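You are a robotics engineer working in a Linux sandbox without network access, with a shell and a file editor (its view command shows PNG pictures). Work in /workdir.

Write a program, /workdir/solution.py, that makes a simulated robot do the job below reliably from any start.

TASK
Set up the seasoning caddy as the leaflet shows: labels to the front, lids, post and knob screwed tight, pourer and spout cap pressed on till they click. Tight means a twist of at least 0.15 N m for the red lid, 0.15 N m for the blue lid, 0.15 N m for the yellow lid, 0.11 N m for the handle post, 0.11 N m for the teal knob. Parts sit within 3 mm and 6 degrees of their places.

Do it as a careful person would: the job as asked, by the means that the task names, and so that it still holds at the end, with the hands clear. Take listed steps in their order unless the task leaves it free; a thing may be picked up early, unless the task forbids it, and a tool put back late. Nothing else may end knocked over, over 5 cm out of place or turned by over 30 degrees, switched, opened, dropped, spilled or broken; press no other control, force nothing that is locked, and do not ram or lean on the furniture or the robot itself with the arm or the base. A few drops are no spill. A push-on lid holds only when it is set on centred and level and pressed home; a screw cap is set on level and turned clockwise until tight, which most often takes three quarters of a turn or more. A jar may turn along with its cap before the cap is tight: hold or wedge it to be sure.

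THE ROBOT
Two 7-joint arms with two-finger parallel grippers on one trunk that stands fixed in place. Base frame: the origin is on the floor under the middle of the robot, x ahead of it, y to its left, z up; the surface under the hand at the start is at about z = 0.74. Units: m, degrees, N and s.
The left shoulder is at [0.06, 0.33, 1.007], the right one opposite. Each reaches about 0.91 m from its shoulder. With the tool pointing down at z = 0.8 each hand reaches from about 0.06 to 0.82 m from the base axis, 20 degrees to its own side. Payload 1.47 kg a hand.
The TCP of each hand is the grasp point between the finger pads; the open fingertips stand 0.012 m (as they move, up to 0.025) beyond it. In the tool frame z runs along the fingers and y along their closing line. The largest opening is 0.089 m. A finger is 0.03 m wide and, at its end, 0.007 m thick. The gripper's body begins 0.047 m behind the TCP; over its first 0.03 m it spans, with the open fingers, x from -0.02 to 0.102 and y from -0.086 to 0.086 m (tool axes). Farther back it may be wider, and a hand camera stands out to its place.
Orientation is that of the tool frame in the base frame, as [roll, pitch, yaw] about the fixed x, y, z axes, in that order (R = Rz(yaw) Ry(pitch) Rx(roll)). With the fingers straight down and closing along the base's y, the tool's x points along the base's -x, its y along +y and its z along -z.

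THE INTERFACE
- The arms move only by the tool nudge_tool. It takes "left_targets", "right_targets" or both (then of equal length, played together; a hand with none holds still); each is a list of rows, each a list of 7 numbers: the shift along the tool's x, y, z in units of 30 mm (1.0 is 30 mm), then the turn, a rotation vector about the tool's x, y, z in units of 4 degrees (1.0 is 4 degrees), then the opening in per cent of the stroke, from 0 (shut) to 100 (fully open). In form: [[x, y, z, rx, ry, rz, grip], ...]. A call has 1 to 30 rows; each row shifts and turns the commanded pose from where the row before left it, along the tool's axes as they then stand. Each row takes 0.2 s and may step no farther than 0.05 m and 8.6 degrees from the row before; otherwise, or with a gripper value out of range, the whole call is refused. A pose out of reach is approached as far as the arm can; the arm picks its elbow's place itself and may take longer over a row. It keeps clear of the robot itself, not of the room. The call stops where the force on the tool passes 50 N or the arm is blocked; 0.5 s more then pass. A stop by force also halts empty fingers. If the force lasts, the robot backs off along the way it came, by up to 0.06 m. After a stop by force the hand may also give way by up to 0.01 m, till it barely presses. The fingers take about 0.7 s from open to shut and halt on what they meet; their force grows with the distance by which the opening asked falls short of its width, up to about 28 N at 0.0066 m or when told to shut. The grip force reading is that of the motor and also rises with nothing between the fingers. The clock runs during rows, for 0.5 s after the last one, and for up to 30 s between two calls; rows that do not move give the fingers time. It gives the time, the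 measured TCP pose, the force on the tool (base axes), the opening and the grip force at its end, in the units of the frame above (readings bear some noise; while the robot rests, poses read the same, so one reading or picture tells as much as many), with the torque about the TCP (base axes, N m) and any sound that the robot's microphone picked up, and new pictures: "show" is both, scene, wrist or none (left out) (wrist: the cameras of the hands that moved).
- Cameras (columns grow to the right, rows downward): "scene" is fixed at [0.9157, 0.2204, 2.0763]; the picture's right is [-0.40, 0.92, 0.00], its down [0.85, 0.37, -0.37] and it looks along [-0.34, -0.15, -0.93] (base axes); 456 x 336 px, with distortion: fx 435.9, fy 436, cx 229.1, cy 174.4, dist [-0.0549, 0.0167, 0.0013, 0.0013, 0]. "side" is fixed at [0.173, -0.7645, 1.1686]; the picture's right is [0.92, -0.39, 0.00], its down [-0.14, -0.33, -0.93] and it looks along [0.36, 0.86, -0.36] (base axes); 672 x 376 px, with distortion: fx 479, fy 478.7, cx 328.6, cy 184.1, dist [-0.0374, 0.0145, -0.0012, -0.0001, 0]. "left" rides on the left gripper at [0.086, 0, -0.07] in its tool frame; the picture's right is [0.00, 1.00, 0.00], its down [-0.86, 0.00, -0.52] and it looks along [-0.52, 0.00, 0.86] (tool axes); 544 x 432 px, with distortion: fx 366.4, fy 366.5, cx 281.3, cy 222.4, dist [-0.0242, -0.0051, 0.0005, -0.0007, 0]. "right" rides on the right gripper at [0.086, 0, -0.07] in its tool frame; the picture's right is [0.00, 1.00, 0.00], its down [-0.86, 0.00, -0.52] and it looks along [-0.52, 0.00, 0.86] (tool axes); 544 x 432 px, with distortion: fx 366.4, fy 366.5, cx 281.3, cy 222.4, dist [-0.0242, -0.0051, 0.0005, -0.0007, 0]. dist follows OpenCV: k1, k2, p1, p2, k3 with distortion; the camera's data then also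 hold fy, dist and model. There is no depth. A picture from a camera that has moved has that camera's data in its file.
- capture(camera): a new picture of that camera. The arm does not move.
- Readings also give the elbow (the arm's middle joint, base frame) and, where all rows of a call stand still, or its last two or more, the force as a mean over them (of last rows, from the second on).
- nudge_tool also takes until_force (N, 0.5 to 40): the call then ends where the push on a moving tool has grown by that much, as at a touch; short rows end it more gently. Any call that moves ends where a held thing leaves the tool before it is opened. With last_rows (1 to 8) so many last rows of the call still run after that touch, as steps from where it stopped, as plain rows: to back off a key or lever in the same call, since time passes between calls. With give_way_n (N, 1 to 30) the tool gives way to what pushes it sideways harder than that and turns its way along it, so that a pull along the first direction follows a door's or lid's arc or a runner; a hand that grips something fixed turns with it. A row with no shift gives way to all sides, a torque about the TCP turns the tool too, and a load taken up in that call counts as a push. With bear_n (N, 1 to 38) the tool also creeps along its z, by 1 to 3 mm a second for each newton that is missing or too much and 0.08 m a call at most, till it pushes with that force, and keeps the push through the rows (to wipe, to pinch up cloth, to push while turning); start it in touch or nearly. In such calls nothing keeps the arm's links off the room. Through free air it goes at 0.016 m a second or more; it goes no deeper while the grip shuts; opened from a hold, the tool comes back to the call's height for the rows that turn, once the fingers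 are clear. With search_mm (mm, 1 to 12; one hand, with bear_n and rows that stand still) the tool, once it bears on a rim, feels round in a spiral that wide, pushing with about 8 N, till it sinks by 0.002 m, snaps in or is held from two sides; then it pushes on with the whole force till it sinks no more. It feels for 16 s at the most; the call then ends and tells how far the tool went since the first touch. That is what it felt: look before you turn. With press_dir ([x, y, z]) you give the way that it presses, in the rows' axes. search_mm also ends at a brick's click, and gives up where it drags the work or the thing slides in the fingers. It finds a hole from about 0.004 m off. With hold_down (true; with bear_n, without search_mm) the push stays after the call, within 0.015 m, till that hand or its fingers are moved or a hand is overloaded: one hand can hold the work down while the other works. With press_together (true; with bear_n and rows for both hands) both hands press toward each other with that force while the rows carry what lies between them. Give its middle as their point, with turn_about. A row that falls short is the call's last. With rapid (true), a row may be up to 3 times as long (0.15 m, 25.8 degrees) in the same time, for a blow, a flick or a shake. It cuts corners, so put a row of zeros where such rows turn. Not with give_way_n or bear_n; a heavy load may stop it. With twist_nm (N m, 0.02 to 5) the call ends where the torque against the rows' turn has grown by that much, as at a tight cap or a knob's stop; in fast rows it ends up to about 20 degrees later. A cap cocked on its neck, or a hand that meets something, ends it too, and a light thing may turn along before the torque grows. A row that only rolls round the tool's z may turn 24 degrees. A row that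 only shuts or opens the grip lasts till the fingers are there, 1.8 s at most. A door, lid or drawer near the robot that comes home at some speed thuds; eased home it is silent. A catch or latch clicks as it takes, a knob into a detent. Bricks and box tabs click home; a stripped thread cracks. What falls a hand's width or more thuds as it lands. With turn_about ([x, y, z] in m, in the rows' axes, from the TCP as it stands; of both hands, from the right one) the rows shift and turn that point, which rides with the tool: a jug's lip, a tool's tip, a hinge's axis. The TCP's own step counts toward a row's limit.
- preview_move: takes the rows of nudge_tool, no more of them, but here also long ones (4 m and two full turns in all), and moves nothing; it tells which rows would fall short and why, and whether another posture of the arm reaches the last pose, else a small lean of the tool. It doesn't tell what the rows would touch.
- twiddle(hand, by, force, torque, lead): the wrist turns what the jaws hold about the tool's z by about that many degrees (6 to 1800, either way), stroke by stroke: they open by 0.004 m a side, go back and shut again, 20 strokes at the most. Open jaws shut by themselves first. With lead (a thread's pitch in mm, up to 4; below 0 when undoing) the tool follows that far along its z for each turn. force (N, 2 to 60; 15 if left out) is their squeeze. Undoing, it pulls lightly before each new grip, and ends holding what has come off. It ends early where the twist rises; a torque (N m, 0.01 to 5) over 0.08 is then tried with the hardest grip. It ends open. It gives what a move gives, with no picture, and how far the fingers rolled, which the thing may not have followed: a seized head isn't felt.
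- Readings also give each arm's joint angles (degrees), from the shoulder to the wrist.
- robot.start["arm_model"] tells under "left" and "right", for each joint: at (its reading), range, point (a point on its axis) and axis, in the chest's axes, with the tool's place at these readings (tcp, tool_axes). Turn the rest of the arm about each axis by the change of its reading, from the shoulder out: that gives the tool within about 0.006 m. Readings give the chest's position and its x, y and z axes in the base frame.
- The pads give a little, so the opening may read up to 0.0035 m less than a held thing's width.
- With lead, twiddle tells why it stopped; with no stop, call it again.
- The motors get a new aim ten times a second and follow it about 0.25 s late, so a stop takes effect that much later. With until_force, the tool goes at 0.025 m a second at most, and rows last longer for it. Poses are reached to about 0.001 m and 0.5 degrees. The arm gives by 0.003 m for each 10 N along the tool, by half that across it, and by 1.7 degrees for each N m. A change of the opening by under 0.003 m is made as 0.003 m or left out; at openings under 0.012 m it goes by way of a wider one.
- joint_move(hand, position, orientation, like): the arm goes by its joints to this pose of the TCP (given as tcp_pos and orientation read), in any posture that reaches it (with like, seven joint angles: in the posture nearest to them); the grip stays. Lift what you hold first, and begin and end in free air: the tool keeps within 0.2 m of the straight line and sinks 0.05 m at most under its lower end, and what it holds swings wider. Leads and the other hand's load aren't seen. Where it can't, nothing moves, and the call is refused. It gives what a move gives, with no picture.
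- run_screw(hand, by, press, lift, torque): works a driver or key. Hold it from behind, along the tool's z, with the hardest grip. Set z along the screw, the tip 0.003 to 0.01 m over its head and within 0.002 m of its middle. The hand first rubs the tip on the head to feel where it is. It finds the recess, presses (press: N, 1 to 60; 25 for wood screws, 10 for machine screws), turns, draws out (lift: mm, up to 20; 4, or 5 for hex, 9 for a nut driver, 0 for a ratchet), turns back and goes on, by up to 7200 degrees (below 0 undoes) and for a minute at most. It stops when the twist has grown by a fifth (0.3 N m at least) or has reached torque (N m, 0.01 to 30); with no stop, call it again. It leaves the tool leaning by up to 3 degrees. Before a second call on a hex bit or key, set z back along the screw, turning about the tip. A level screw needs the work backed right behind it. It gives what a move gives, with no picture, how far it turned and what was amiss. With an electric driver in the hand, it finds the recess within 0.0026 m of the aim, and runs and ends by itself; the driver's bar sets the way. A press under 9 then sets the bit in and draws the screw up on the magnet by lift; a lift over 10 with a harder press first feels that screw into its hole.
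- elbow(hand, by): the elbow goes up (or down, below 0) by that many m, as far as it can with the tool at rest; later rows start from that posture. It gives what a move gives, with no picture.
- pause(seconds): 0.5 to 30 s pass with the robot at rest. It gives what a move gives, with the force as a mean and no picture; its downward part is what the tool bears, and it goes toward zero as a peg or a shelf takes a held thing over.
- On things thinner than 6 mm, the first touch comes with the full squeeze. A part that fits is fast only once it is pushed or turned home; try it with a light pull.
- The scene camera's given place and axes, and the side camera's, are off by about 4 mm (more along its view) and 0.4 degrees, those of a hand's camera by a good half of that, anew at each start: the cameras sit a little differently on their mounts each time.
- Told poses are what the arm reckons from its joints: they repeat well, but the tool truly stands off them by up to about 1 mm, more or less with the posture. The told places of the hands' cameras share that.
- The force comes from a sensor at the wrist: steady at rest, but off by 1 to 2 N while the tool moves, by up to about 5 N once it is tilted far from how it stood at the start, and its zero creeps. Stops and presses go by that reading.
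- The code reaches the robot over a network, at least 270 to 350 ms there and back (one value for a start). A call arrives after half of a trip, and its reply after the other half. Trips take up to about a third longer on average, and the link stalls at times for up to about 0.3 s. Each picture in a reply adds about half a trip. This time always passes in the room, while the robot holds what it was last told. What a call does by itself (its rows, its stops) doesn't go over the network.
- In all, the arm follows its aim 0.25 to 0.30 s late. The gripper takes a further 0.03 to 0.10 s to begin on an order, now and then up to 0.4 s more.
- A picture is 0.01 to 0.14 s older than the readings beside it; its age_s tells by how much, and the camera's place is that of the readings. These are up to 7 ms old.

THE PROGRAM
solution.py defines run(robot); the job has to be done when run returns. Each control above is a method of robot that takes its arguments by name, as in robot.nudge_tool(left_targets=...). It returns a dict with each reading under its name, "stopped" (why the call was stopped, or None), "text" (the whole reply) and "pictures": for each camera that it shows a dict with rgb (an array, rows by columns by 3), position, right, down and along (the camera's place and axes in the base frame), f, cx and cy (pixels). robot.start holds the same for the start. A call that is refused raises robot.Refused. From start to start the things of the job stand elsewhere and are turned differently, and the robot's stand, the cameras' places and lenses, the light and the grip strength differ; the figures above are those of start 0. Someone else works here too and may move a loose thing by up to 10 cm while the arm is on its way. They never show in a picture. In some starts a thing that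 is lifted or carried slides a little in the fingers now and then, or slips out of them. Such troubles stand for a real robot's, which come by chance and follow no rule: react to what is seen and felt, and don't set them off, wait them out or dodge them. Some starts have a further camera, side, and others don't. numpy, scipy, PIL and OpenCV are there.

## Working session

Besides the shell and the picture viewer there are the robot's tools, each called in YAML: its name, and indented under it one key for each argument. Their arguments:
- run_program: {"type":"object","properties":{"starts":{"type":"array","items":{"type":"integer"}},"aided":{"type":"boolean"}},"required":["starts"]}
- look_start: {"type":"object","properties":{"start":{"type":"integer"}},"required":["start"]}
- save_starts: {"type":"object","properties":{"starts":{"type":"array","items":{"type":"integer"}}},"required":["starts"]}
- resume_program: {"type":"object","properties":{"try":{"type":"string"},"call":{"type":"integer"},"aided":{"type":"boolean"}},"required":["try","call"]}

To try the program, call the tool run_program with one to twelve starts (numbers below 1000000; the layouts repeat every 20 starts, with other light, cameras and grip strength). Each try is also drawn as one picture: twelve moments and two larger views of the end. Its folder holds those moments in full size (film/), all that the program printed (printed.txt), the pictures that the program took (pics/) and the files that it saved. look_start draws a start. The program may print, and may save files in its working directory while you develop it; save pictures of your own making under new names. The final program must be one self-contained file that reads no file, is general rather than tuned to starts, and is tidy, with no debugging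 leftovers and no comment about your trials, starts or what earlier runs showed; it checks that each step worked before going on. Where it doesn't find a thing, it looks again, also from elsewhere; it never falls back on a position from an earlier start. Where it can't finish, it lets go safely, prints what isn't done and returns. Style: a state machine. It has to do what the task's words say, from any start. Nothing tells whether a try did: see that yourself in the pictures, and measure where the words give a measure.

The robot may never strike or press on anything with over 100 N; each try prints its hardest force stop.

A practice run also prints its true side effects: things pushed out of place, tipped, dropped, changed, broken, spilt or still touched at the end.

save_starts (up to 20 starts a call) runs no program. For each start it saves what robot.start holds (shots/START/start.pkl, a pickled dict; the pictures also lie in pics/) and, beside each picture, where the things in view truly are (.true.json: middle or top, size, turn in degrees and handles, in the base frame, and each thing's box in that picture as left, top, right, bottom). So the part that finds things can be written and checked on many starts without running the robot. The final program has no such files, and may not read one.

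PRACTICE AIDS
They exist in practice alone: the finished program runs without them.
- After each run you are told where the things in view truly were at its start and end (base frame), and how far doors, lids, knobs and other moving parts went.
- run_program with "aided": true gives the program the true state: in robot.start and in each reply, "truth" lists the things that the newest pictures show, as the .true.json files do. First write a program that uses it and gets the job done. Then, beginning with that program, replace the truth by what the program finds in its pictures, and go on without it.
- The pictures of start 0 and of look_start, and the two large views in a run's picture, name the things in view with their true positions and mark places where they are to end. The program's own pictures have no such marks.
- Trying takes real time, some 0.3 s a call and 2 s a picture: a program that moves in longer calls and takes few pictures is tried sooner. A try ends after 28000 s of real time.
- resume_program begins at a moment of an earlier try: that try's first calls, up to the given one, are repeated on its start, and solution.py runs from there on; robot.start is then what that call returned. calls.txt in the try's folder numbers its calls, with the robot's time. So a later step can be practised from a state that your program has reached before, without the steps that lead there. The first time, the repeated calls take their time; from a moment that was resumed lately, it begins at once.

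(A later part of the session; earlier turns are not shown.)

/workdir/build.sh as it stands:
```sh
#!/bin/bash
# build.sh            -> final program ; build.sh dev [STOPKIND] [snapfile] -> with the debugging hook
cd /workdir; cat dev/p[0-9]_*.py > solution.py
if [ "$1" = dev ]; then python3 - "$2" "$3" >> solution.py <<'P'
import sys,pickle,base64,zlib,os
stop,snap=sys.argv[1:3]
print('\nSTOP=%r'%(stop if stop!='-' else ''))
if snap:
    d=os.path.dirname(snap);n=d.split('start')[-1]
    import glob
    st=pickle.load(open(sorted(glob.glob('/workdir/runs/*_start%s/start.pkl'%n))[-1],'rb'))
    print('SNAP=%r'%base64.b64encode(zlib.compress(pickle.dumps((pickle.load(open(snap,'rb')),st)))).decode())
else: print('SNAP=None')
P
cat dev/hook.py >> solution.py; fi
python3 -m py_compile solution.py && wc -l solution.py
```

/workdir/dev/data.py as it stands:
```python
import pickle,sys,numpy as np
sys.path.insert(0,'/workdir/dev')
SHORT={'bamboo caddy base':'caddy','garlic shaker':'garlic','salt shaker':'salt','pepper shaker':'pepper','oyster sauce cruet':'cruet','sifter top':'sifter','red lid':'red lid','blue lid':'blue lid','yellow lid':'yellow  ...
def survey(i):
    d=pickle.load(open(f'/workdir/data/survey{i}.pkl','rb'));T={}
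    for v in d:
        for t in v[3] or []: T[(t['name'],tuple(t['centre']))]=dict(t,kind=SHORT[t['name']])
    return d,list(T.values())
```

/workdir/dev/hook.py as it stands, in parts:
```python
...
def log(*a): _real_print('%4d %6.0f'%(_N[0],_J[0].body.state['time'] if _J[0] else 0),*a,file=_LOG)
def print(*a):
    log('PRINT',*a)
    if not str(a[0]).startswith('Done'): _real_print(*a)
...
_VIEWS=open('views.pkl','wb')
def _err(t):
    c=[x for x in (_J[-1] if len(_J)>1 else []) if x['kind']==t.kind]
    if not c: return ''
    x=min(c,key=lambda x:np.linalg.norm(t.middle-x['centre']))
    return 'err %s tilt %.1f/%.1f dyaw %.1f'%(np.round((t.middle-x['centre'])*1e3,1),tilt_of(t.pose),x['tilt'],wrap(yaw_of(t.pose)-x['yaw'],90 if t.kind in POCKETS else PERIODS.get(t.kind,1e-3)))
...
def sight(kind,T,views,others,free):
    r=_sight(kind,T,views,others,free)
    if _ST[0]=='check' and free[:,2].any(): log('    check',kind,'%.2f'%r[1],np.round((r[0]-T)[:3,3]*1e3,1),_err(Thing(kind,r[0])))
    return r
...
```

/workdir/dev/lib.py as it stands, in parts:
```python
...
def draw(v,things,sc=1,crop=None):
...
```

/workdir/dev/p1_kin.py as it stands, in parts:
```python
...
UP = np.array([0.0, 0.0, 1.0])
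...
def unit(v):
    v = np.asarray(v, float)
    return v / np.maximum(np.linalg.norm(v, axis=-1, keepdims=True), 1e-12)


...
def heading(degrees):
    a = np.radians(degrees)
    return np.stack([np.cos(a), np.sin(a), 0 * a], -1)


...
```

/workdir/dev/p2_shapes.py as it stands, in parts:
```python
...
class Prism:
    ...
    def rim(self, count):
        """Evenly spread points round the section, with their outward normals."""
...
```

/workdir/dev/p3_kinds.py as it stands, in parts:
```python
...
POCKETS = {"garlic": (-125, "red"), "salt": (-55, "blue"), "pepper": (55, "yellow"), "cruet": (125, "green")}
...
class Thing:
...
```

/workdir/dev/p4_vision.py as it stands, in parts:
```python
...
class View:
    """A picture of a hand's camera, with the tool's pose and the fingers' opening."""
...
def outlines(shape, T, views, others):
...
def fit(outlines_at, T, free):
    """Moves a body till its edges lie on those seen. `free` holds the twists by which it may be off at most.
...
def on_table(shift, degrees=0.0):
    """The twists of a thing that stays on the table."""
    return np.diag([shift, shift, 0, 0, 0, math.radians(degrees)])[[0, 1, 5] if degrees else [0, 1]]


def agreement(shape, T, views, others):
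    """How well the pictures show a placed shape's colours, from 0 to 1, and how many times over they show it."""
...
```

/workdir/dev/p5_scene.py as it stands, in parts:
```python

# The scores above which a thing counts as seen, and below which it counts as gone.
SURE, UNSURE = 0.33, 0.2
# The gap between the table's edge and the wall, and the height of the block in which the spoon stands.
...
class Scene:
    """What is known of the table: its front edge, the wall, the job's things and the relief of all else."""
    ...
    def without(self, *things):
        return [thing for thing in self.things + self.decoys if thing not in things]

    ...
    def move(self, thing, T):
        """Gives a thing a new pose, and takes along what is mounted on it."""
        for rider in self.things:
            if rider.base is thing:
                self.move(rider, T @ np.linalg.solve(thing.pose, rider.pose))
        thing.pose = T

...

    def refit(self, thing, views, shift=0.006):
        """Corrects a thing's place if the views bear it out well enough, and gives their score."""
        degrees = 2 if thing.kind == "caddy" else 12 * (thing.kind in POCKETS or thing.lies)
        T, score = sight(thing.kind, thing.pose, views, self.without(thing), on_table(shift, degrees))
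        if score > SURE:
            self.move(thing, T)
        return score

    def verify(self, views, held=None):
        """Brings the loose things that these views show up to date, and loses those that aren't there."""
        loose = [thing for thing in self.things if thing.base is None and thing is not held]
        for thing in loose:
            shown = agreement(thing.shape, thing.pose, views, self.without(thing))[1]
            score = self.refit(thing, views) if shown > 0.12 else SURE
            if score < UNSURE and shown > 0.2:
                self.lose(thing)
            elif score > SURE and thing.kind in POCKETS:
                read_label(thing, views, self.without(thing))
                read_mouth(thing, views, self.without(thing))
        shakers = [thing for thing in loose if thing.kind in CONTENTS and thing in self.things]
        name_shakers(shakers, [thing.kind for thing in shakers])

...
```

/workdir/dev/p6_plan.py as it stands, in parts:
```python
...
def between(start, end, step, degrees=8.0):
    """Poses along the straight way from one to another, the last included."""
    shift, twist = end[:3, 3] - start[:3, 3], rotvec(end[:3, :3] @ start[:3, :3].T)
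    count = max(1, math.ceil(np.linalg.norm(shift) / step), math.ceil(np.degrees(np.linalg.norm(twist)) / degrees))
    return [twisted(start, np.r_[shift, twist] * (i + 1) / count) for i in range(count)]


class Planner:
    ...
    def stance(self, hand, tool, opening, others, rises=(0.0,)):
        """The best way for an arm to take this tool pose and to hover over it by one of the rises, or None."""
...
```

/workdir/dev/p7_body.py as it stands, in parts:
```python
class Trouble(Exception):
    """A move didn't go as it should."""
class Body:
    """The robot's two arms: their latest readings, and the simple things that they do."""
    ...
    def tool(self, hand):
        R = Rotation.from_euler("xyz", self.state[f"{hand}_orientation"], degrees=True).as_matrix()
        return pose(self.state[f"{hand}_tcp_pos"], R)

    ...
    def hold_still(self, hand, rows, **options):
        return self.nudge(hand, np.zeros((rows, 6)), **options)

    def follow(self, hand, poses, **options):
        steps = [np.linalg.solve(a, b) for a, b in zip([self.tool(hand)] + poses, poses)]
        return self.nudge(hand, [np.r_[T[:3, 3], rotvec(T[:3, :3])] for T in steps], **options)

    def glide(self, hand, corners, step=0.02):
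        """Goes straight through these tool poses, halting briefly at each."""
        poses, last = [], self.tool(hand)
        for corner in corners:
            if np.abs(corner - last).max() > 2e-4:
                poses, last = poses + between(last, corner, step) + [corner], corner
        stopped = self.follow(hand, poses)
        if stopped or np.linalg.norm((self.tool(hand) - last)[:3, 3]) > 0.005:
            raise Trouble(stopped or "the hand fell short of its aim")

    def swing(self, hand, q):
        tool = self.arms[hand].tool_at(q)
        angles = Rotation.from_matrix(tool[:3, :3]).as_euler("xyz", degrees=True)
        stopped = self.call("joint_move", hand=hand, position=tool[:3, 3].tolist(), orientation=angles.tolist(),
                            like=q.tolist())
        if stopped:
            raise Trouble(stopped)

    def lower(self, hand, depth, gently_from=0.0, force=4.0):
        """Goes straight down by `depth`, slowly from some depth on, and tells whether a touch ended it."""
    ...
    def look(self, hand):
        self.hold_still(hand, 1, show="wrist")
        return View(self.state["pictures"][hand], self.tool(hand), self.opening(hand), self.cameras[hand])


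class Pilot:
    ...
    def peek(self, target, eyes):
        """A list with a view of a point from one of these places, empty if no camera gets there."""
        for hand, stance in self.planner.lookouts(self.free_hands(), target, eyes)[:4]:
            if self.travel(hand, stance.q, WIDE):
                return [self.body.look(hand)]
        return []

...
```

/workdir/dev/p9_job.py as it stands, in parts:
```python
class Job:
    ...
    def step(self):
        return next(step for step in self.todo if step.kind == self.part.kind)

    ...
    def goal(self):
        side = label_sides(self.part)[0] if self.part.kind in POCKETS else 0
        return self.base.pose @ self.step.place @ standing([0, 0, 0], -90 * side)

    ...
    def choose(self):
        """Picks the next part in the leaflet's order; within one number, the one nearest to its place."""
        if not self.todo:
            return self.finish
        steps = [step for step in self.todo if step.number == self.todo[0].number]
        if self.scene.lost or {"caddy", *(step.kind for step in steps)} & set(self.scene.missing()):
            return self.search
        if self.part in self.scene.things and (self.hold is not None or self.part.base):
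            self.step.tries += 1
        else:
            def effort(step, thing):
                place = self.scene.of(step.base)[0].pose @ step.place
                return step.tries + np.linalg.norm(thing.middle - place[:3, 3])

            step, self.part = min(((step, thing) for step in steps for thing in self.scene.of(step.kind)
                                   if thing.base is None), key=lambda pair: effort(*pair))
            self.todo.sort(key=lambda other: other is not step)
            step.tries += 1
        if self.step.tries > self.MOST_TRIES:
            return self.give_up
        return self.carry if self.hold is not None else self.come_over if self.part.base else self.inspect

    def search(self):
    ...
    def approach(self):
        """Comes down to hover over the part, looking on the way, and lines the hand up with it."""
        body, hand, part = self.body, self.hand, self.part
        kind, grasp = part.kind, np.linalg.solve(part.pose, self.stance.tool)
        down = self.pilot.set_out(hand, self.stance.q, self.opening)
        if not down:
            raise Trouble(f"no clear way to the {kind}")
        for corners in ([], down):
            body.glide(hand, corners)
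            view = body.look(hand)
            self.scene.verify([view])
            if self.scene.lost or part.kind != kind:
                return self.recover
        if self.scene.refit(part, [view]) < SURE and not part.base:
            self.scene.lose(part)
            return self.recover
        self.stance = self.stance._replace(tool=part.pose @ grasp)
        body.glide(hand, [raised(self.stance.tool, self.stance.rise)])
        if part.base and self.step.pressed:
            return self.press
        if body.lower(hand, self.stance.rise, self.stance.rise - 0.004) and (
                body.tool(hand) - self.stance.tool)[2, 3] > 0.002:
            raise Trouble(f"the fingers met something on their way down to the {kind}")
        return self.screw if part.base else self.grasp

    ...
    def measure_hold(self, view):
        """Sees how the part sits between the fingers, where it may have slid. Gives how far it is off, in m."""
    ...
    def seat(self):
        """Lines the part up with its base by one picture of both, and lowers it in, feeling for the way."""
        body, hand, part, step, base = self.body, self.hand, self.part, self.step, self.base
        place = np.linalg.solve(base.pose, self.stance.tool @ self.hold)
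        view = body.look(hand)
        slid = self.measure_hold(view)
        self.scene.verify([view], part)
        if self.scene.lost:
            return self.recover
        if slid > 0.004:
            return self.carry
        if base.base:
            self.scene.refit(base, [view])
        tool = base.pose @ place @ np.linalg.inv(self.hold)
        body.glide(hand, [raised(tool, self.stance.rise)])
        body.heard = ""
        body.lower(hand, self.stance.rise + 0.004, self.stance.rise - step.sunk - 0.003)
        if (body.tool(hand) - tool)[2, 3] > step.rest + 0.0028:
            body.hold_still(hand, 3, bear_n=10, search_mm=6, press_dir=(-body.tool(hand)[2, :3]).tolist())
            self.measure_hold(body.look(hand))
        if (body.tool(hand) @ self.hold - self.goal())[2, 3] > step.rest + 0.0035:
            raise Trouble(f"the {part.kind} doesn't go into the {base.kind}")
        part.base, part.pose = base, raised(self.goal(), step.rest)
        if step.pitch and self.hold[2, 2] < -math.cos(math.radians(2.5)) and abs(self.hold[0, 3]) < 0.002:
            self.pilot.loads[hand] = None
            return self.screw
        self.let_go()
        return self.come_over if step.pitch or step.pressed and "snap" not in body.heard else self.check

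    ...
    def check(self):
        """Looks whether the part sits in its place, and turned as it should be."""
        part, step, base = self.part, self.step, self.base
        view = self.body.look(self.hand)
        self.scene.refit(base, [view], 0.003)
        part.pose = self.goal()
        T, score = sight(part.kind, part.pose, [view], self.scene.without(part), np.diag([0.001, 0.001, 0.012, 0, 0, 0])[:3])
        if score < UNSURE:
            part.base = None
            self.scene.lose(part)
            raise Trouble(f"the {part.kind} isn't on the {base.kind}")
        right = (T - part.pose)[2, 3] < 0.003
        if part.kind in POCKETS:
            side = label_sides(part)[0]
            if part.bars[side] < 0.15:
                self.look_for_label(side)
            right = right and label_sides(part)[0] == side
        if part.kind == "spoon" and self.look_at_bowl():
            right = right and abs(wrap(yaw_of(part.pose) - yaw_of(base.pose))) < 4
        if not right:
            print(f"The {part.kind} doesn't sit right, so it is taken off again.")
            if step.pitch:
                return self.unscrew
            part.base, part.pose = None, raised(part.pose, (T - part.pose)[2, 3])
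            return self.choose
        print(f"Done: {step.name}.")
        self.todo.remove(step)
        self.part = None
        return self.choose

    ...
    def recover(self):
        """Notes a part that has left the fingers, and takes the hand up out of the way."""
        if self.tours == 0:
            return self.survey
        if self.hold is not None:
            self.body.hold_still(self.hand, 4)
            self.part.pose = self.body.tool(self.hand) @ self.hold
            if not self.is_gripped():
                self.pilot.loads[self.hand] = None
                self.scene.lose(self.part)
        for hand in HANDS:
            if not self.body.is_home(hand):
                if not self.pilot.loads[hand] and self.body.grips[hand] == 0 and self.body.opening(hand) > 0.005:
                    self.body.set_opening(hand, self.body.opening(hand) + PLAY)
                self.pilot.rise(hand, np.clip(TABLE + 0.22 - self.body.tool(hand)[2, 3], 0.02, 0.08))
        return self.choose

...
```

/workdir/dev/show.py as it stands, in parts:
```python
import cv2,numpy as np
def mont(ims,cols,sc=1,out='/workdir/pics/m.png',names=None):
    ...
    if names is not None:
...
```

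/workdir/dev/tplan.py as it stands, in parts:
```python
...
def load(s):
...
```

```bash
cd /workdir && cut -c1-190 runs/020_start5/log.txt | head -130; ls runs/020_start5 | tr '\n' ' '
```

```text
   0      0 survey  
  21     40     joint_move {}  ['miss 9'] z 1.0678 op 0.0887 F [ 0. -0.  0.] Mz 0.01
  55     93 choose  
  55     93 inspect pepper 
  55     93 plan pepper 
  55     93 approach pepper left tilt 0 yaw 70 q [19. 48.  4. 62. -3. 70. 93.]
  59    119     refit caddy 0.77 shown 0.45 moved [-1.2  0.7] err [ 0.1  1.4 -0.3] tilt 0.0/0.0 dyaw -0.2
  59    119     refit pepper 0.64 shown 0.67 moved [-1.1  1.3] err [-0.2  1.3 -0.3] tilt 0.0/0.0 dyaw 0.2
  61    123     refit caddy 0.69 shown 0.18 moved [ 0.2 -0.2] err [ 0.3  1.2 -0.3] tilt 0.0/0.0 dyaw -0.3
  61    123     refit pepper 0.37 shown 0.59 moved [-0.1 -0.2] err [-0.3  1.1 -0.3] tilt 0.0/0.0 dyaw -0.3
  61    123     refit pepper 0.36 shown 0.59 moved [ 0.  -0.1] err [-0.3  1.  -0.3] tilt 0.0/0.0 dyaw -0.6
  63    129     nudge_tool {'until_force': 4.0}  [] z 0.8051 op 0.0639 F [-0.  0.  0.] Mz 0.00
  63    129 grasp pepper left
  66    135     hold off 1.2 x -0.9 z 65.5 err [-0.4 -0.9  0.2] tilt 0.2/0.0 dyaw -0.5
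  66    135 carry pepper left
  69    144 seat pepper left tilt 0 yaw 180 q [  21.   27.    5.   97.   -3.   56. -153.]
  70    146     hold off 0.4 x -1.2 z 65.4 err [ 0.7 -0.7 -0.4] tilt 0.3/0.0 dyaw -0.2
  70    146     refit caddy 0.60 shown 0.50 moved [-0.6 -1.5] err [-0.4 -0.3 -0.3] tilt 0.0/0.0 dyaw -0.3
  72    152     nudge_tool {'until_force': 4.0} stopped in row 18 (left hand): the force on the tool changed by as muc [] z 0.8201 op 0.0459 F [ 4. -1. -3.] Mz -0.06
  73    170     nudge_tool {'bear_n': 10, 'search_mm': 6}  [] z 0.8150 op 0.0459 F [-3.  1.  7.] Mz 0.06
  74    171     hold off 0.7 x -0.7 z 64.9 err [ 0.4 -0.7 -0.2] tilt 0.3/0.0 dyaw 0.2
  76    175 check pepper left
  77    176     refit caddy 0.61 shown 0.55 moved [-3.2 -1.8] err [-0.6 -0.1 -0.3] tilt 0.0/0.0 dyaw -0.4
  77    176     check pepper 0.47 [ 0.9  0.1 -1. ] err [-0.1 -0.1 -1.3] tilt 0.0/0.0 dyaw -0.4
  77    176 PRINT Done: pepper on the caddy.
  77    176 choose  left
  77    176 inspect salt left
  77    176 plan salt left
  77    176 approach salt left tilt 0 yaw 19 q [-12.  19.   2. 109.  -1.  53.   9.]
  81    185     refit caddy 0.80 shown 0.31 moved [1.7 1.2] err [ 1.1  1.1 -0.3] tilt 0.0/0.0 dyaw -0.4
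  81    185     refit salt 0.58 shown 0.66 moved [-1.4 -0. ] err [ 0.8  0.2 -0.2] tilt 0.0/0.0 dyaw -0.7
  83    189     refit salt 0.46 shown 0.58 moved [ 0.4 -0.2] err [ 1.3  0.1 -0.2] tilt 0.0/0.0 dyaw -1.0
  83    189     refit salt 0.47 shown 0.58 moved [-0. -0.] err [ 1.2  0.  -0.2] tilt 0.0/0.0 dyaw -0.8
  85    195     nudge_tool {'until_force': 4.0}  [] z 0.8045 op 0.0643 F [-0.  0.  0.] Mz 0.01
  85    195 grasp salt left
  88    201     hold off 1.2 x -1.1 z 64.7 err [-0.2 -0.5  0.1] tilt 0.1/0.0 dyaw -0.1
  88    201 carry salt left
  91    207 seat salt left tilt 0 yaw -90 q [ 15.  20.   0. 108.  -0.  51. -75.]
  92    208     hold off 1.0 x -1.4 z 63.8 err [-0.2  0.4  0.7] tilt 0.2/0.0 dyaw -0.2
  92    208     refit caddy 0.69 shown 0.17 moved [-1.  -1.6] err [ 0.  -0.5 -0.3] tilt 0.0/0.0 dyaw -0.5
  94    215     nudge_tool {'until_force': 4.0} stopped in row 20 (left hand): the force on the tool changed by as muc [] z 0.8148 op 0.0459 F [-0.  0. -2.] Mz 0.01
  96    218 check salt left
  97    219     refit caddy 0.67 shown 0.30 moved [-0.1 -0.4] err [-0.  -0.8 -0.3] tilt 0.0/0.0 dyaw -0.5
  97    219     check salt 0.67 [ 0.4  0.2 -1.2] err [-0.  -0.6 -1.4] tilt 0.0/0.0 dyaw 0.5
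  97    219 PRINT Done: salt on the caddy.
  97    219 choose  left
  97    219 inspect garlic left
  97    219 plan garlic left
  97    219 approach garlic left tilt 0 yaw 10 q [  1.  -3. -20. 136.  -1.  46.  -8.]
 101    227     refit sifter 0.66 shown 0.59 moved [0.8 4.1] err [1.3 1.7 0.1] tilt 0.0/0.0 dyaw -0.0
 101    227     refit garlic 0.63 shown 0.67 moved [ 1.1 -0.1] err [ 0.9  0.4 -0.3] tilt 0.0/0.0 dyaw 0.3
 103    230     refit garlic 0.53 shown 0.59 moved [-0.2 -0.6] err [ 0.8 -0.2 -0.3] tilt 0.0/0.0 dyaw -0.3
 103    230     refit garlic 0.53 shown 0.59 moved [-0. -0.] err [ 0.8 -0.3 -0.3] tilt 0.0/0.0 dyaw -0.2
 105    236     nudge_tool {'until_force': 4.0}  [] z 0.8041 op 0.0643 F [-0.  0.  0.] Mz 0.01
 105    236 grasp garlic left
 108    242     hold off 1.4 x -1.1 z 64.9 err [-0.2 -0.6 -0.6] tilt 0.3/0.0 dyaw -0.3
 108    242 carry garlic left
 111    248 seat garlic left tilt 0 yaw -91 q [  4.  18.   5. 112.  -2.  50. -81.]
 112    249     hold off 0.6 x -1.2 z 64.6 err [ 0.2  0.2 -0.7] tilt 0.3/0.0 dyaw -0.5
 112    249     refit caddy 0.70 shown 0.22 moved [-0.1  0.2] err [-0.1 -0.6 -0.3] tilt 0.0/0.0 dyaw -0.6
 112    249     refit sifter 0.67 shown 0.57 moved [-0.7 -3.7] err [ 0.7 -1.9  0.1] tilt 0.0/0.0 dyaw -0.0
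 114    255     nudge_tool {'until_force': 4.0} stopped in row 18 (left hand): the force on the tool changed by as muc [] z 0.8192 op 0.0459 F [-0.  2. -2.] Mz 0.03
 115    271     nudge_tool {'bear_n': 10, 'search_mm': 6}  [] z 0.8150 op 0.0459 F [ 8. -5.  6.] Mz 0.20
 116    272     hold off 0.2 x -1.0 z 64.7 err [ 0.3  0.1 -0.9] tilt 1.2/1.0 dyaw 0.1
 118    276 PRINT Trouble in 'seat': the hand fell short of its aim
 118    276 recover garlic left
 119    278 choose garlic left
 119    278 come_over garlic left
 119    278 approach garlic left tilt 0 yaw 89 q [  4.  16.   4. 110.  -2.  53.  98.]
 123    287     refit caddy 0.26 shown 0.66 moved [0. 0.] err [ 6.9 -1.6 -0.3] tilt 0.0/0.0 dyaw -1.6
 123    287     refit sifter 0.73 shown 0.36 moved [0.7 3.3] err [-0.8  2.7  0.1] tilt 0.0/0.0 dyaw -0.0
 123    287     refit pourer 0.70 shown 0.35 moved [-1.   3.7] err [-1.  4.  0.] tilt 0.0/0.0 dyaw 0.0
 125    291     refit caddy 0.63 shown 0.32 moved [-6.5  2.1] err [ 0.4  0.5 -0.3] tilt 0.0/0.0 dyaw 0.3
 125    291     refit garlic 0.57 shown 0.58 moved [0.2 0.1] err [ 0.8  0.6 -0.3] tilt 0.0/0.0 dyaw 0.3
 127    297     nudge_tool {'until_force': 4.0}  [] z 0.8137 op 0.0643 F [0. 0. 0.] Mz 0.00
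 127    297 screw garlic left
 127    297 Traceback (most recent call last):
  File "solution.py", line 1968, in run
    try: J.run()
         ~~~~~^^
  File "solution.py", line 1469, in run
    state = state()
  File "solution.py", line 1946, in g
    return f(self)
  File "solution.py", line 1755, in screw
    turns = (self.step.rest + 0.004) / (self.step.pitch / 1000)
                                        ~~~~~~~~~~~~~~~~^~~~~~
TypeError: unsupported operand type(s) for /: 'NoneType' and 'int'

calls.txt film film.png log.txt pics printed.txt snap055.pkl snap077.pkl snap097.pkl solution.py start.pkl views.pkl 
```

```bash
cd /workdir && sed -n 114,120p runs/020_start5/calls.txt | cut -c1-330; grep -n -B12 "PRINT Trouble" runs/020_start0/log.txt runs/020_start12/log.txt -h | cut -c1-170; grep -h "garlic" runs/020_start0/log.txt | cut -c1-170; grep -hc miss runs/020_*/log.txt
```

```text
114 255.2 s nudge_tool
115 271.1 s nudge_tool
116 272.2 s nudge_tool
117 274.5 s nudge_tool
118 276.4 s nudge_tool
119 278.3 s nudge_tool
120 279.7 s nudge_tool
69- 129    248     refit pepper 0.33 shown 0.60 moved [-0. -0.] err [-1.9 -0.6 -0.3] tilt 0.0/0.0 dyaw 0.6
70- 131    254     nudge_tool {'until_force': 4.0}  [] z 0.8051 op 0.0557 F [-0.  0.  0.] Mz 0.01
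71- 131    254 grasp pepper left
72- 134    259     hold off 2.1 x -2.4 z 66.1 err [ 0.5  0.4 -0.6] tilt 0.0/0.0 dyaw 0.5
73- 134    259 carry pepper left
74- 138    270 seat pepper left tilt 0 yaw 89 q [ 34.  50.   0.  59.  -0.  71. 123.]
75- 139    271     hold off 0.9 x -3.2 z 66.5 err [-0.6 -0.9 -1.7] tilt 0.1/0.0 dyaw 0.4
76- 139    271     refit caddy 0.69 shown 0.14 moved [0.8 0.9] err [-0.4  1.1 -0.3] tilt 0.0/0.0 dyaw -0.2
77- 139    271     refit sifter 0.52 shown 0.58 moved [-3.3  3.7] err [-6.  -2.6  0.1] tilt 0.0/0.0 dyaw -0.0
78- 141    276     nudge_tool {'until_force': 4.0} stopped in row 13 (left hand): the force on the tool changed by as muc [] z 0.8309 op 0.0460 F [-0. -1. -1.] Mz -0.02
79- 142    295     nudge_tool {'bear_n': 10, 'search_mm': 6}  [] z 0.8153 op 0.0460 F [-7. -7.  8.] Mz 0.24
80- 143    296     hold off 0.9 x -2.4 z 66.0 err [ 0.3  0.1 -1. ] tilt 1.0/1.0 dyaw -0.3
81: 145    300 PRINT Trouble in 'seat': the hand fell short of its aim
--
63- 118    251     refit garlic 0.48 shown 0.47 moved [-0.  0.] err [-1.  -0.5 -0.3] tilt 0.0/0.0 dyaw -0.6
64- 120    256     nudge_tool {'until_force': 4.0}  [] z 0.8066 op 0.0643 F [0. 0. 0.] Mz -0.03
65- 120    256 grasp garlic left
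66- 123    262     hold off 2.2 x 16.2 z 64.8 err [-0.3  1.2 -0.3] tilt 0.2/0.0 dyaw -0.5
67- 123    262 carry garlic left
68- 127    274 seat garlic left tilt 20 yaw -82 q [ 31.  17.  -2. 112. -17.  64. -44.]
69- 128    276     hold off 0.6 x 16.8 z 64.9 err [ 0.   1.6 -1. ] tilt 0.1/0.0 dyaw 0.3
70- 128    276     refit caddy 0.00 shown 0.12 moved [0. 0.] err [-0.8  0.8 -0.3] tilt 0.0/0.0 dyaw 0.4
71- 128    276     refit yellow lid 0.65 shown 0.15 moved [ 1.1 -4.3] err [ 1.3 -0.8 -0.8] tilt 0.0/0.0 dyaw 0.0
72- 130    281     nudge_tool {'until_force': 4.0} stopped in row 17 (left hand): the force on the tool changed by as muc [] z 0.8238 op 0.0460 F [ 0.  1. -2.] Mz -0.05
73- 131    299     nudge_tool {'bear_n': 10, 'search_mm': 6}  [] z 0.8165 op 0.0460 F [ 0. -2.  6.] Mz 0.03
74- 132    300     hold off 0.4 x 16.4 z 65.0 err [ 0.2  1.5 -0.5] tilt 0.8/1.0 dyaw 0.4
75: 134    304 PRINT Trouble in 'seat': the hand fell short of its aim
  77    147 inspect garlic left
  77    147 plan garlic left
  77    147 approach garlic left tilt 0 yaw 3 q [ -3. -16.  13. 149.   5.  46.  10.]
  81    154     refit garlic 0.58 shown 0.67 moved [-0.  -0.4] err [ 0.8 -0.3 -0.3] tilt 0.0/0.0 dyaw 1.7
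  83    158     refit garlic 0.06 shown 0.59 moved [0. 0.] err [ 5.8 94.7 -0.3] tilt 0.0/0.0 dyaw -24.3
  83    158 recover garlic left
  84    160 choose garlic left
  84    160 search garlic left
  97    181 choose garlic left
2
2
1
```

```bash
cd /workdir && cat > solution.py <<'E'
import numpy as np
def run(robot):
    h='left'
    def p(t,s): print(t,np.round(np.array(s[h+'_tcp_pos'])*1e3,1),s[h+'_orientation'],s[h+'_ft_force'],s[h+'_opening'],s['stopped'] or '')
    p('start',robot.start)
    s=robot.nudge_tool(left_targets=[[0]*7]*3,bear_n=10,search_mm=6,press_dir=[0,0,1]);p('search',s);print(s['text'][:420])
    p('still',robot.nudge_tool(left_targets=[[0]*7]))
    p('open',robot.nudge_tool(left_targets=[[0]*6+[62]]))
    p('still',robot.nudge_tool(left_targets=[[0]*6+[62]]))
    p('up60',robot.nudge_tool(left_targets=[[0,0,-2/3,0,0,0,62]]*3+[[0]*6+[62]]))
    p('still',robot.nudge_tool(left_targets=[[0]*6+[62]]))
E
```

```text
(no output)
```

resume_program:
  try: "020_start5"
  call: 114

```text
start 5: the program ran to its end; ended at 280 s after 6 calls; force stops 0; side effects: none; picture: runs/021_start5/film.png
truly, at the start (base frame, m): bamboo caddy base middle [0.586, 0.134, 0.769], turned -90.0 degrees; garlic shaker middle [0.454, 0.466, 0.783], turned 11.0 degrees; sifter top middle [0.672, 0.436, 0.748], turned -85.0 degrees; salt shaker middle [0.587, 0.432, 0.783], turned 20.0 degrees; sifter top middle [0.487, 0.283, 0.748], turned -134.0 degrees; pepper shaker middle [0.688, 0.079, 0.783], turned 161.0 degrees; sifter top middle [0.676, -0.069, 0.748], turned -27.0 degrees; oyster sauce cruet middle [0.396, 0.321, 0.796], turned 77.0 degrees; teal spice spoon middle [0.488, -0.255, 0.802], turned -82.0 degrees; red lid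 middle [0.428, 0.031, 0.752], turned -63.0 degrees; blue lid middle [0.403, 0.104, 0.752], turned -107.0 degrees; yellow lid middle [0.438, 0.209, 0.752], turned -125.0 degrees; green pourer middle [0.519, -0.085, 0.759], turned -52.0 degrees; black spout cap middle [0.432, -0.034, 0.751], turned -106.0 degrees; handle post middle [0.687, -0.015, 0.811], turned -88.0 degrees; teal knob middle [0.405, -0.109, 0.757], turned -13.0 degrees
truly, at the end (base frame, m): bamboo caddy base middle [0.578, 0.129, 0.769], turned -89.0 degrees; garlic shaker middle [0.575, 0.255, 0.793], turned -89.0 degrees; sifter top middle [0.672, 0.436, 0.748], turned -85.0 degrees; salt shaker middle [0.578, 0.184, 0.793], turned -89.0 degrees; sifter top middle [0.487, 0.283, 0.748], turned -134.0 degrees; pepper shaker middle [0.58, 0.074, 0.793], turned -88.0 degrees; sifter top middle [0.676, -0.069, 0.748], turned -27.0 degrees; oyster sauce cruet middle [0.396, 0.321, 0.796], turned 77.0 degrees; teal spice spoon middle [0.488, -0.255, 0.802], turned -82.0 degrees; red lid middle [0.428, 0.031, 0.752], turned -63.0 degrees; blue lid middle [0.403, 0.104, 0.752], turned -107.0 degrees; yellow lid middle [0.438, 0.209, 0.752], turned -125.0 degrees; green pourer middle [0.519, -0.085, 0.759], turned -52.0 degrees; black spout cap middle [0.432, -0.034, 0.751], turned -106.0 degrees; handle post middle [0.687, -0.015, 0.811], turned -88.0 degrees; teal knob middle [0.405, -0.109, 0.757], turned -13.0 degrees
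start [583.8 256.1 819.1] [179.9, -0.1, -90.7] [-0.1, 1.5, -2.1] 0.0459 stopped in row 18 (left hand): the force on the tool changed by as much as was asked; the commanded pose now lies on the row's line, as far along as the tool got
search [576.3 255.2 815. ] [179.3, -0.9, -88.9] [-8.6, -10.4, 8.5] 0.0459 
time: 272.9
left_tcp_pos: [0.5763, 0.2552, 0.815]
left_orientation: [179.3, -0.9, -88.9]
left_ft_force: [-8.6, -10.4, 8.5]
left_mean force: [-0.67, 0.38, 6.16]
left_moment: [-0.23, 0.2, 0.34]
left_opening: 0.0459
left_grasp_force: 28.1
left_joint angles: [4.0, 21.9, 4.1, 115.0, -0.8, 43.7, -80.5]
left_elbow: [0.2169, 0.3151, 1.2591]
right_tcp_pos: [0.2695, -0.4503, 1.0806]
right_orientation: [-179.7, 0.3, 0.0]
right_
still [576.5 255.3 815.1] [179.2, -0.9, -88.9] [-8.2, -10.4, 8.6] 0.0459 
open [576.3 255.2 815. ] [179.3, -0.9, -88.9] [-0.1, 0.0, 0.1] 0.0551 
still [576.3 255.2 815. ] [179.3, -0.9, -88.9] [-0.2, 0.1, 0.1] 0.0551 
up60 [580.2 265.6 871.7] [179.8, -0.4, -88.9] [0.0, 0.0, 0.1] 0.0558 
still [580.1 265.6 871.4] [179.8, -0.4, -88.9] [-0.1, 0.1, 0.1] 0.0551
```

```bash
cd /workdir && cat > solution.py <<'E'
import numpy as np
def run(robot):
    h='left'
    def p(t,s): print(t,np.round(np.array(s[h+'_tcp_pos'])*1e3,1),s[h+'_orientation'],s[h+'_ft_force'],s[h+'_opening'],s['stopped'] or '')
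    def rest(s): print([l for l in s['text'].splitlines() if not l.startswith(('left_','right_','chest','time'))])
    s=robot.nudge_tool(left_targets=[[0]*7]*3,bear_n=10,search_mm=6,press_dir=[0,0,1]);p('search',s);rest(s)
    s=robot.preview_move(left_targets=[[0]*7]);print(list(s),s['text'][:400])
    s=robot.nudge_tool(left_targets=[[0]*7]*8,give_way_n=1.5);p('give',s);rest(s)
    p('open',robot.nudge_tool(left_targets=[[0]*6+[62]]))
    p('up2',robot.nudge_tool(left_targets=[[0,0,-2/30,0,0,0,62]]))
    p('up60',robot.nudge_tool(left_targets=[[0,0,-2/3,0,0,0,62]]*3+[[0]*6+[62]]))
E
```

```text
(no output)
```

resume_program:
  try: "020_start5"
  call: 114

```text
start 5: the program ran to its end; ended at 281 s after 6 calls; force stops 0; side effects: none; picture: runs/022_start5/film.png
truly, at the start (base frame, m): bamboo caddy base middle [0.586, 0.134, 0.769], turned -90.0 degrees; garlic shaker middle [0.454, 0.466, 0.783], turned 11.0 degrees; sifter top middle [0.672, 0.436, 0.748], turned -85.0 degrees; salt shaker middle [0.587, 0.432, 0.783], turned 20.0 degrees; sifter top middle [0.487, 0.283, 0.748], turned -134.0 degrees; pepper shaker middle [0.688, 0.079, 0.783], turned 161.0 degrees; sifter top middle [0.676, -0.069, 0.748], turned -27.0 degrees; oyster sauce cruet middle [0.396, 0.321, 0.796], turned 77.0 degrees; teal spice spoon middle [0.488, -0.255, 0.802], turned -82.0 degrees; red lid middle [0.428, 0.031, 0.752], turned -63.0 degrees; blue lid middle [0.403, 0.104, 0.752], turned -107.0 degrees; yellow lid middle [0.438, 0.209, 0.752], turned -125.0 degrees; green pourer middle [0.519, -0.085, 0.759], turned -52.0 degrees; black spout cap middle [0.432, -0.034, 0.751], turned -106.0 degrees; handle post middle [0.687, -0.015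, 0.811], turned -88.0 degrees; teal knob middle [0.405, -0.109, 0.757], turned -13.0 degrees
truly, at the end (base frame, m): bamboo caddy base middle [0.578, 0.129, 0.769], turned -89.0 degrees; garlic shaker middle [0.576, 0.255, 0.793], turned -89.0 degrees; sifter top middle [0.672, 0.436, 0.748], turned -85.0 degrees; salt shaker middle [0.578, 0.184, 0.793], turned -89.0 degrees; sifter top middle [0.487, 0.283, 0.748], turned -134.0 degrees; pepper shaker middle [0.58, 0.075, 0.793], turned -88.0 degrees; sifter top middle [0.676, -0.069, 0.748], turned -27.0 degrees; oyster sauce cruet middle [0.396, 0.321, 0.796], turned 77.0 degrees; teal spice spoon middle [0.488, -0.255, 0.802], turned -82.0 degrees; red lid middle [0.428, 0.031, 0.752], turned -63.0 degrees; blue lid middle [0.403, 0.104, 0.752], turned -107.0 degrees; yellow lid middle [0.438, 0.209, 0.752], turned -125.0 degrees; green pourer middle [0.519, -0.085, 0.759], turned -52.0 degrees; black spout cap middle [0.432, -0.034, 0.751], turned -106.0 degrees; handle post middle [0.687, -0.015, 0.811], turned -88.0 degrees; teal knob middle [0.405, -0.109, 0.757], turned -13.0 degrees
search [576.3 255.2 815. ] [179.3, -0.9, -88.9] [-8.6, -10.4, 8.5] 0.0459 
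["left joints allow a turn about the tool's z of: [130.0, -290.0]", 'the left tool went since the first touch: [-0.0077, -0.0008, 0.0004]']
['stopped', 'text', 'every row is in reach', 'pictures'] every row is in reach
give [576.6 255.3 815.1] [179.2, -0.9, -88.9] [-7.7, -10.3, 8.5] 0.0459 
["left joints allow a turn about the tool's z of: [130.0, -290.0]"]
open [576.5 255.2 815. ] [179.3, -0.9, -88.9] [0.0, 0.0, 0.0] 0.0551 
up2 [580.2 265.5 813.1] [179.8, -0.4, -89.0] [-0.1, -0.1, 0.0] 0.0551 
up60 [580.6 264.9 873.2] [179.8, -0.4, -89.0] [-0.1, 0.0, -0.1] 0.0551
```

```bash
cd /workdir
cat > dev/vl.py <<'E'
exec(open('/workdir/dev/lib.py').read())
class Cam: pass
def records(run):
    out=[]
    with open(f'/workdir/runs/{run}/views.pkl','rb') as f:
        while 1:
            try: out.append(pickle.load(f))
            except EOFError: return out
def unpack(r):
    c=Cam();c.mount,c.hue=r['snap']['cams'][r['hand']]
    p=dict(r['picture']);p['rgb']=cv2.imdecode(p['rgb'],1)
    v=View(p,r['tool'],r['opening'],c);s=r['snap'];S=Scene.__new__(Scene);S.decoys,S.lost,S.doubts=[],[],[]
    S.front,S.wall,S.relief=s['front'],s['wall'],s['relief'].astype(int)
    S.things=[Thing(t[0],t[1]) for t in s['things']]
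    for t,x in zip(S.things,s['things']): t.base=None if x[2] is None else S.things[x[2]];t.inspected,t.bars,t.sights,t.label_hue,t.mouth=x[3:]
    part=None if r['part'] is None else S.things[r['part']]
    if r['hold'] is not None: part.pose=r['tool']@r['hold']
    return v,S,part
def rec(run,n): return [r for r in records(run) if r['n']==n][0]
E
cat > /tmp/v.py <<'E'
exec(open('/workdir/dev/vl.py').read())
ims=[]
for run,n in (('020_start0',129),('020_start0',134),('020_start0',139),('020_start5',61),('020_start5',70),('020_start12',128)):
    r=rec(run,n);v,S,part=unpack(r)
    if r['hold'] is None:
        S.refit(part,[v]);print(fit(lambda at:outlines(part.shape,at,[v],S.without(part)),part.pose,on_table(.002,2))[1],agreement(part.shape,part.pose,[v],S.without(part)))
    ims.append(draw(v,S.things))
mont(ims,3)
E
OMP_NUM_THREADS=1 python3 /tmp/v.py
```

```text
0.35971233660804014 (np.float64(0.30560282136702865), np.float64(0.5971103482356142))
0.30055614414565557 (np.float64(0.4412492748991265), np.float64(0.5877685273955507))
```

View /workdir/pics/m.png

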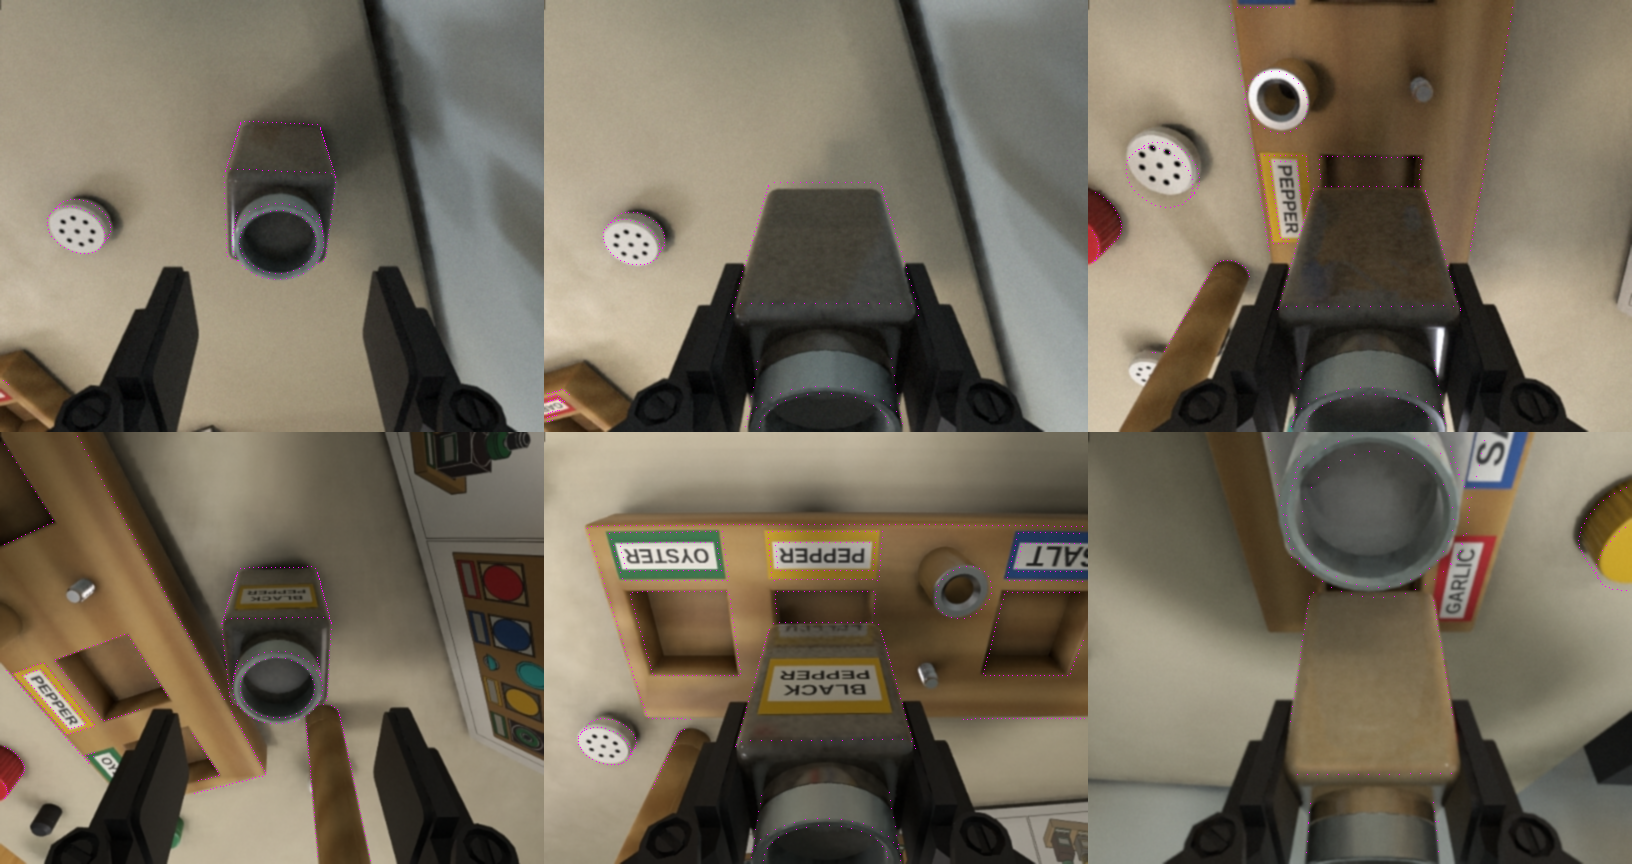

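```bash
cd /workdir && cat > dev/ed.py <<'E'
def sub(p,a,b,n=1):
    p='/workdir/dev/'+p;s=open(p).read();assert s.count(a)>=1,(p,a);open(p,'w').write(s.replace(a,b) if n==0 else s.replace(a,b,n))
def between_(p,a,b,new):
    p='/workdir/dev/'+p;s=open(p).read();i=s.index(a);j=s.index(b,i+1) if b else len(s);open(p,'w').write(s[:i]+new+s[j:])
E
python3 - <<'E'
exec(open('/workdir/dev/ed.py').read())
between_('p7_body.py','    def glide(','    def swing(','''    def glide(self, hand, corners, step=0.02):
        """Goes straight through these tool poses, halting briefly at each, and makes up for a miss at the end."""
        for _ in range(3):
            poses, last = [], self.tool(hand)
            for corner in corners:
                if np.abs(corner - last).max() > 2e-4:
                    poses, last = poses + between(last, corner, step) + [corner], corner
            stopped, corners = self.follow(hand, poses), corners[-1:]
            miss = np.linalg.norm((self.tool(hand) - last)[:3, 3])
            if stopped or miss < 0.0012:
                break
        if stopped or miss > 0.005:
            raise Trouble(stopped or "the hand fell short of its aim")

''')
sub('p9_job.py','''        body.lower(hand, self.stance.rise + 0.004, self.stance.rise - step.sunk - 0.003)
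        if (body.tool(hand) - tool)[2, 3] > step.rest + 0.0028:
            body.hold_still(hand, 3, bear_n=10, search_mm=6, press_dir=(-body.tool(hand)[2, :3]).tolist())
            self.measure_hold(body.look(hand))
''','''        body.lower(hand, self.stance.rise + 0.004, self.stance.rise - step.sunk - 0.003, 5)
        down = (-tool[2, :3]).tolist()
        if (body.tool(hand) - tool)[2, 3] > step.rest + 0.0015:
            body.hold_still(hand, 3, bear_n=7, give_way_n=2, press_dir=down)
        if (body.tool(hand) - tool)[2, 3] > max(step.rest + 0.0028, step.sunk - 0.004):
            body.hold_still(hand, 3, bear_n=10, search_mm=6, press_dir=down)
        if (body.tool(hand) - tool)[2, 3] > step.rest + 0.0028:
            self.measure_hold(body.look(hand))
''')
sub('p9_job.py','''        return self.carry if self.hold is not None else self.come_over if self.part.base else self.inspect
''','''        if self.hold is not None:
            return self.carry
        if self.part.base:
            return self.come_over if self.step.pitch or self.step.pressed else self.check
        return self.inspect
''')
sub('p9_job.py','''        view = self.body.look(self.hand)
        self.scene.refit(base, [view], 0.003)
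        part.pose = self.goal()
        T, score = sight(part.kind, part.pose, [view], self.scene.without(part), np.diag([0.001, 0.001, 0.012, 0, 0, 0])[:3])
''','''        views, others = [self.body.look(self.hand)], self.scene.without(part)
        if agreement(part.shape, part.pose, views, others)[1] < 0.1:
            views += self.pilot.peek(part.middle, part.middle + 0.2 * unit(UP + 0.6 * heading(np.arange(0, 360, 60))))
        self.scene.refit(base, views, 0.003)
        part.pose = self.goal()
        T, score = sight(part.kind, part.pose, views, others, np.diag([0.001, 0.001, 0.012, 0, 0, 0])[:3])
''')
sub('p9_job.py','if self.scene.refit(part, [view]) < SURE and not part.base:','if self.scene.refit(part, [view]) < UNSURE and not part.base:')
between_('p5_scene.py','    def refit(','    def verify(','''    def refit(self, thing, views, shift=0.006):
        """Corrects a thing's place if the views bear it out well enough, and gives their score."""
        degrees = 2 if thing.kind == "caddy" else 12 * (thing.kind in POCKETS or thing.lies)
        T, score = sight(thing.kind, thing.pose, views, self.without(thing), on_table(shift, degrees))
        if score < CLEAR and thing.base is None:
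            far, far_score = sight(thing.kind, thing.pose, views, self.without(thing), on_table(0.016, 1.5 * degrees))
            T, score = (far, far_score) if far_score > score + 0.05 else (T, score)
        if score > SURE:
            self.move(thing, T)
        return score

''')
sub('p5_scene.py','''# The scores above which a thing counts as seen, and below which it counts as gone.
SURE, UNSURE = 0.33, 0.2''','''# The scores above which a thing counts as seen beyond doubt and as seen, and below which it counts as gone.
CLEAR, SURE, UNSURE = 0.65, 0.28, 0.2''')
sub('hook.py','''def _err(t):''','''_follow=Body.follow
def _f(self,hand,poses,**o):
    r=_follow(self,hand,poses,**o)
    if poses and not r and np.linalg.norm((self.tool(hand)-poses[-1])[:3,3])>.0012: log('    MISS',np.round((self.tool(hand)-poses[-1])[:3,3]*1e3,1))
    return r
Body.follow=_f
def _err(t):''')
E
./build.sh dev
```

```text
1992 solution.py
```

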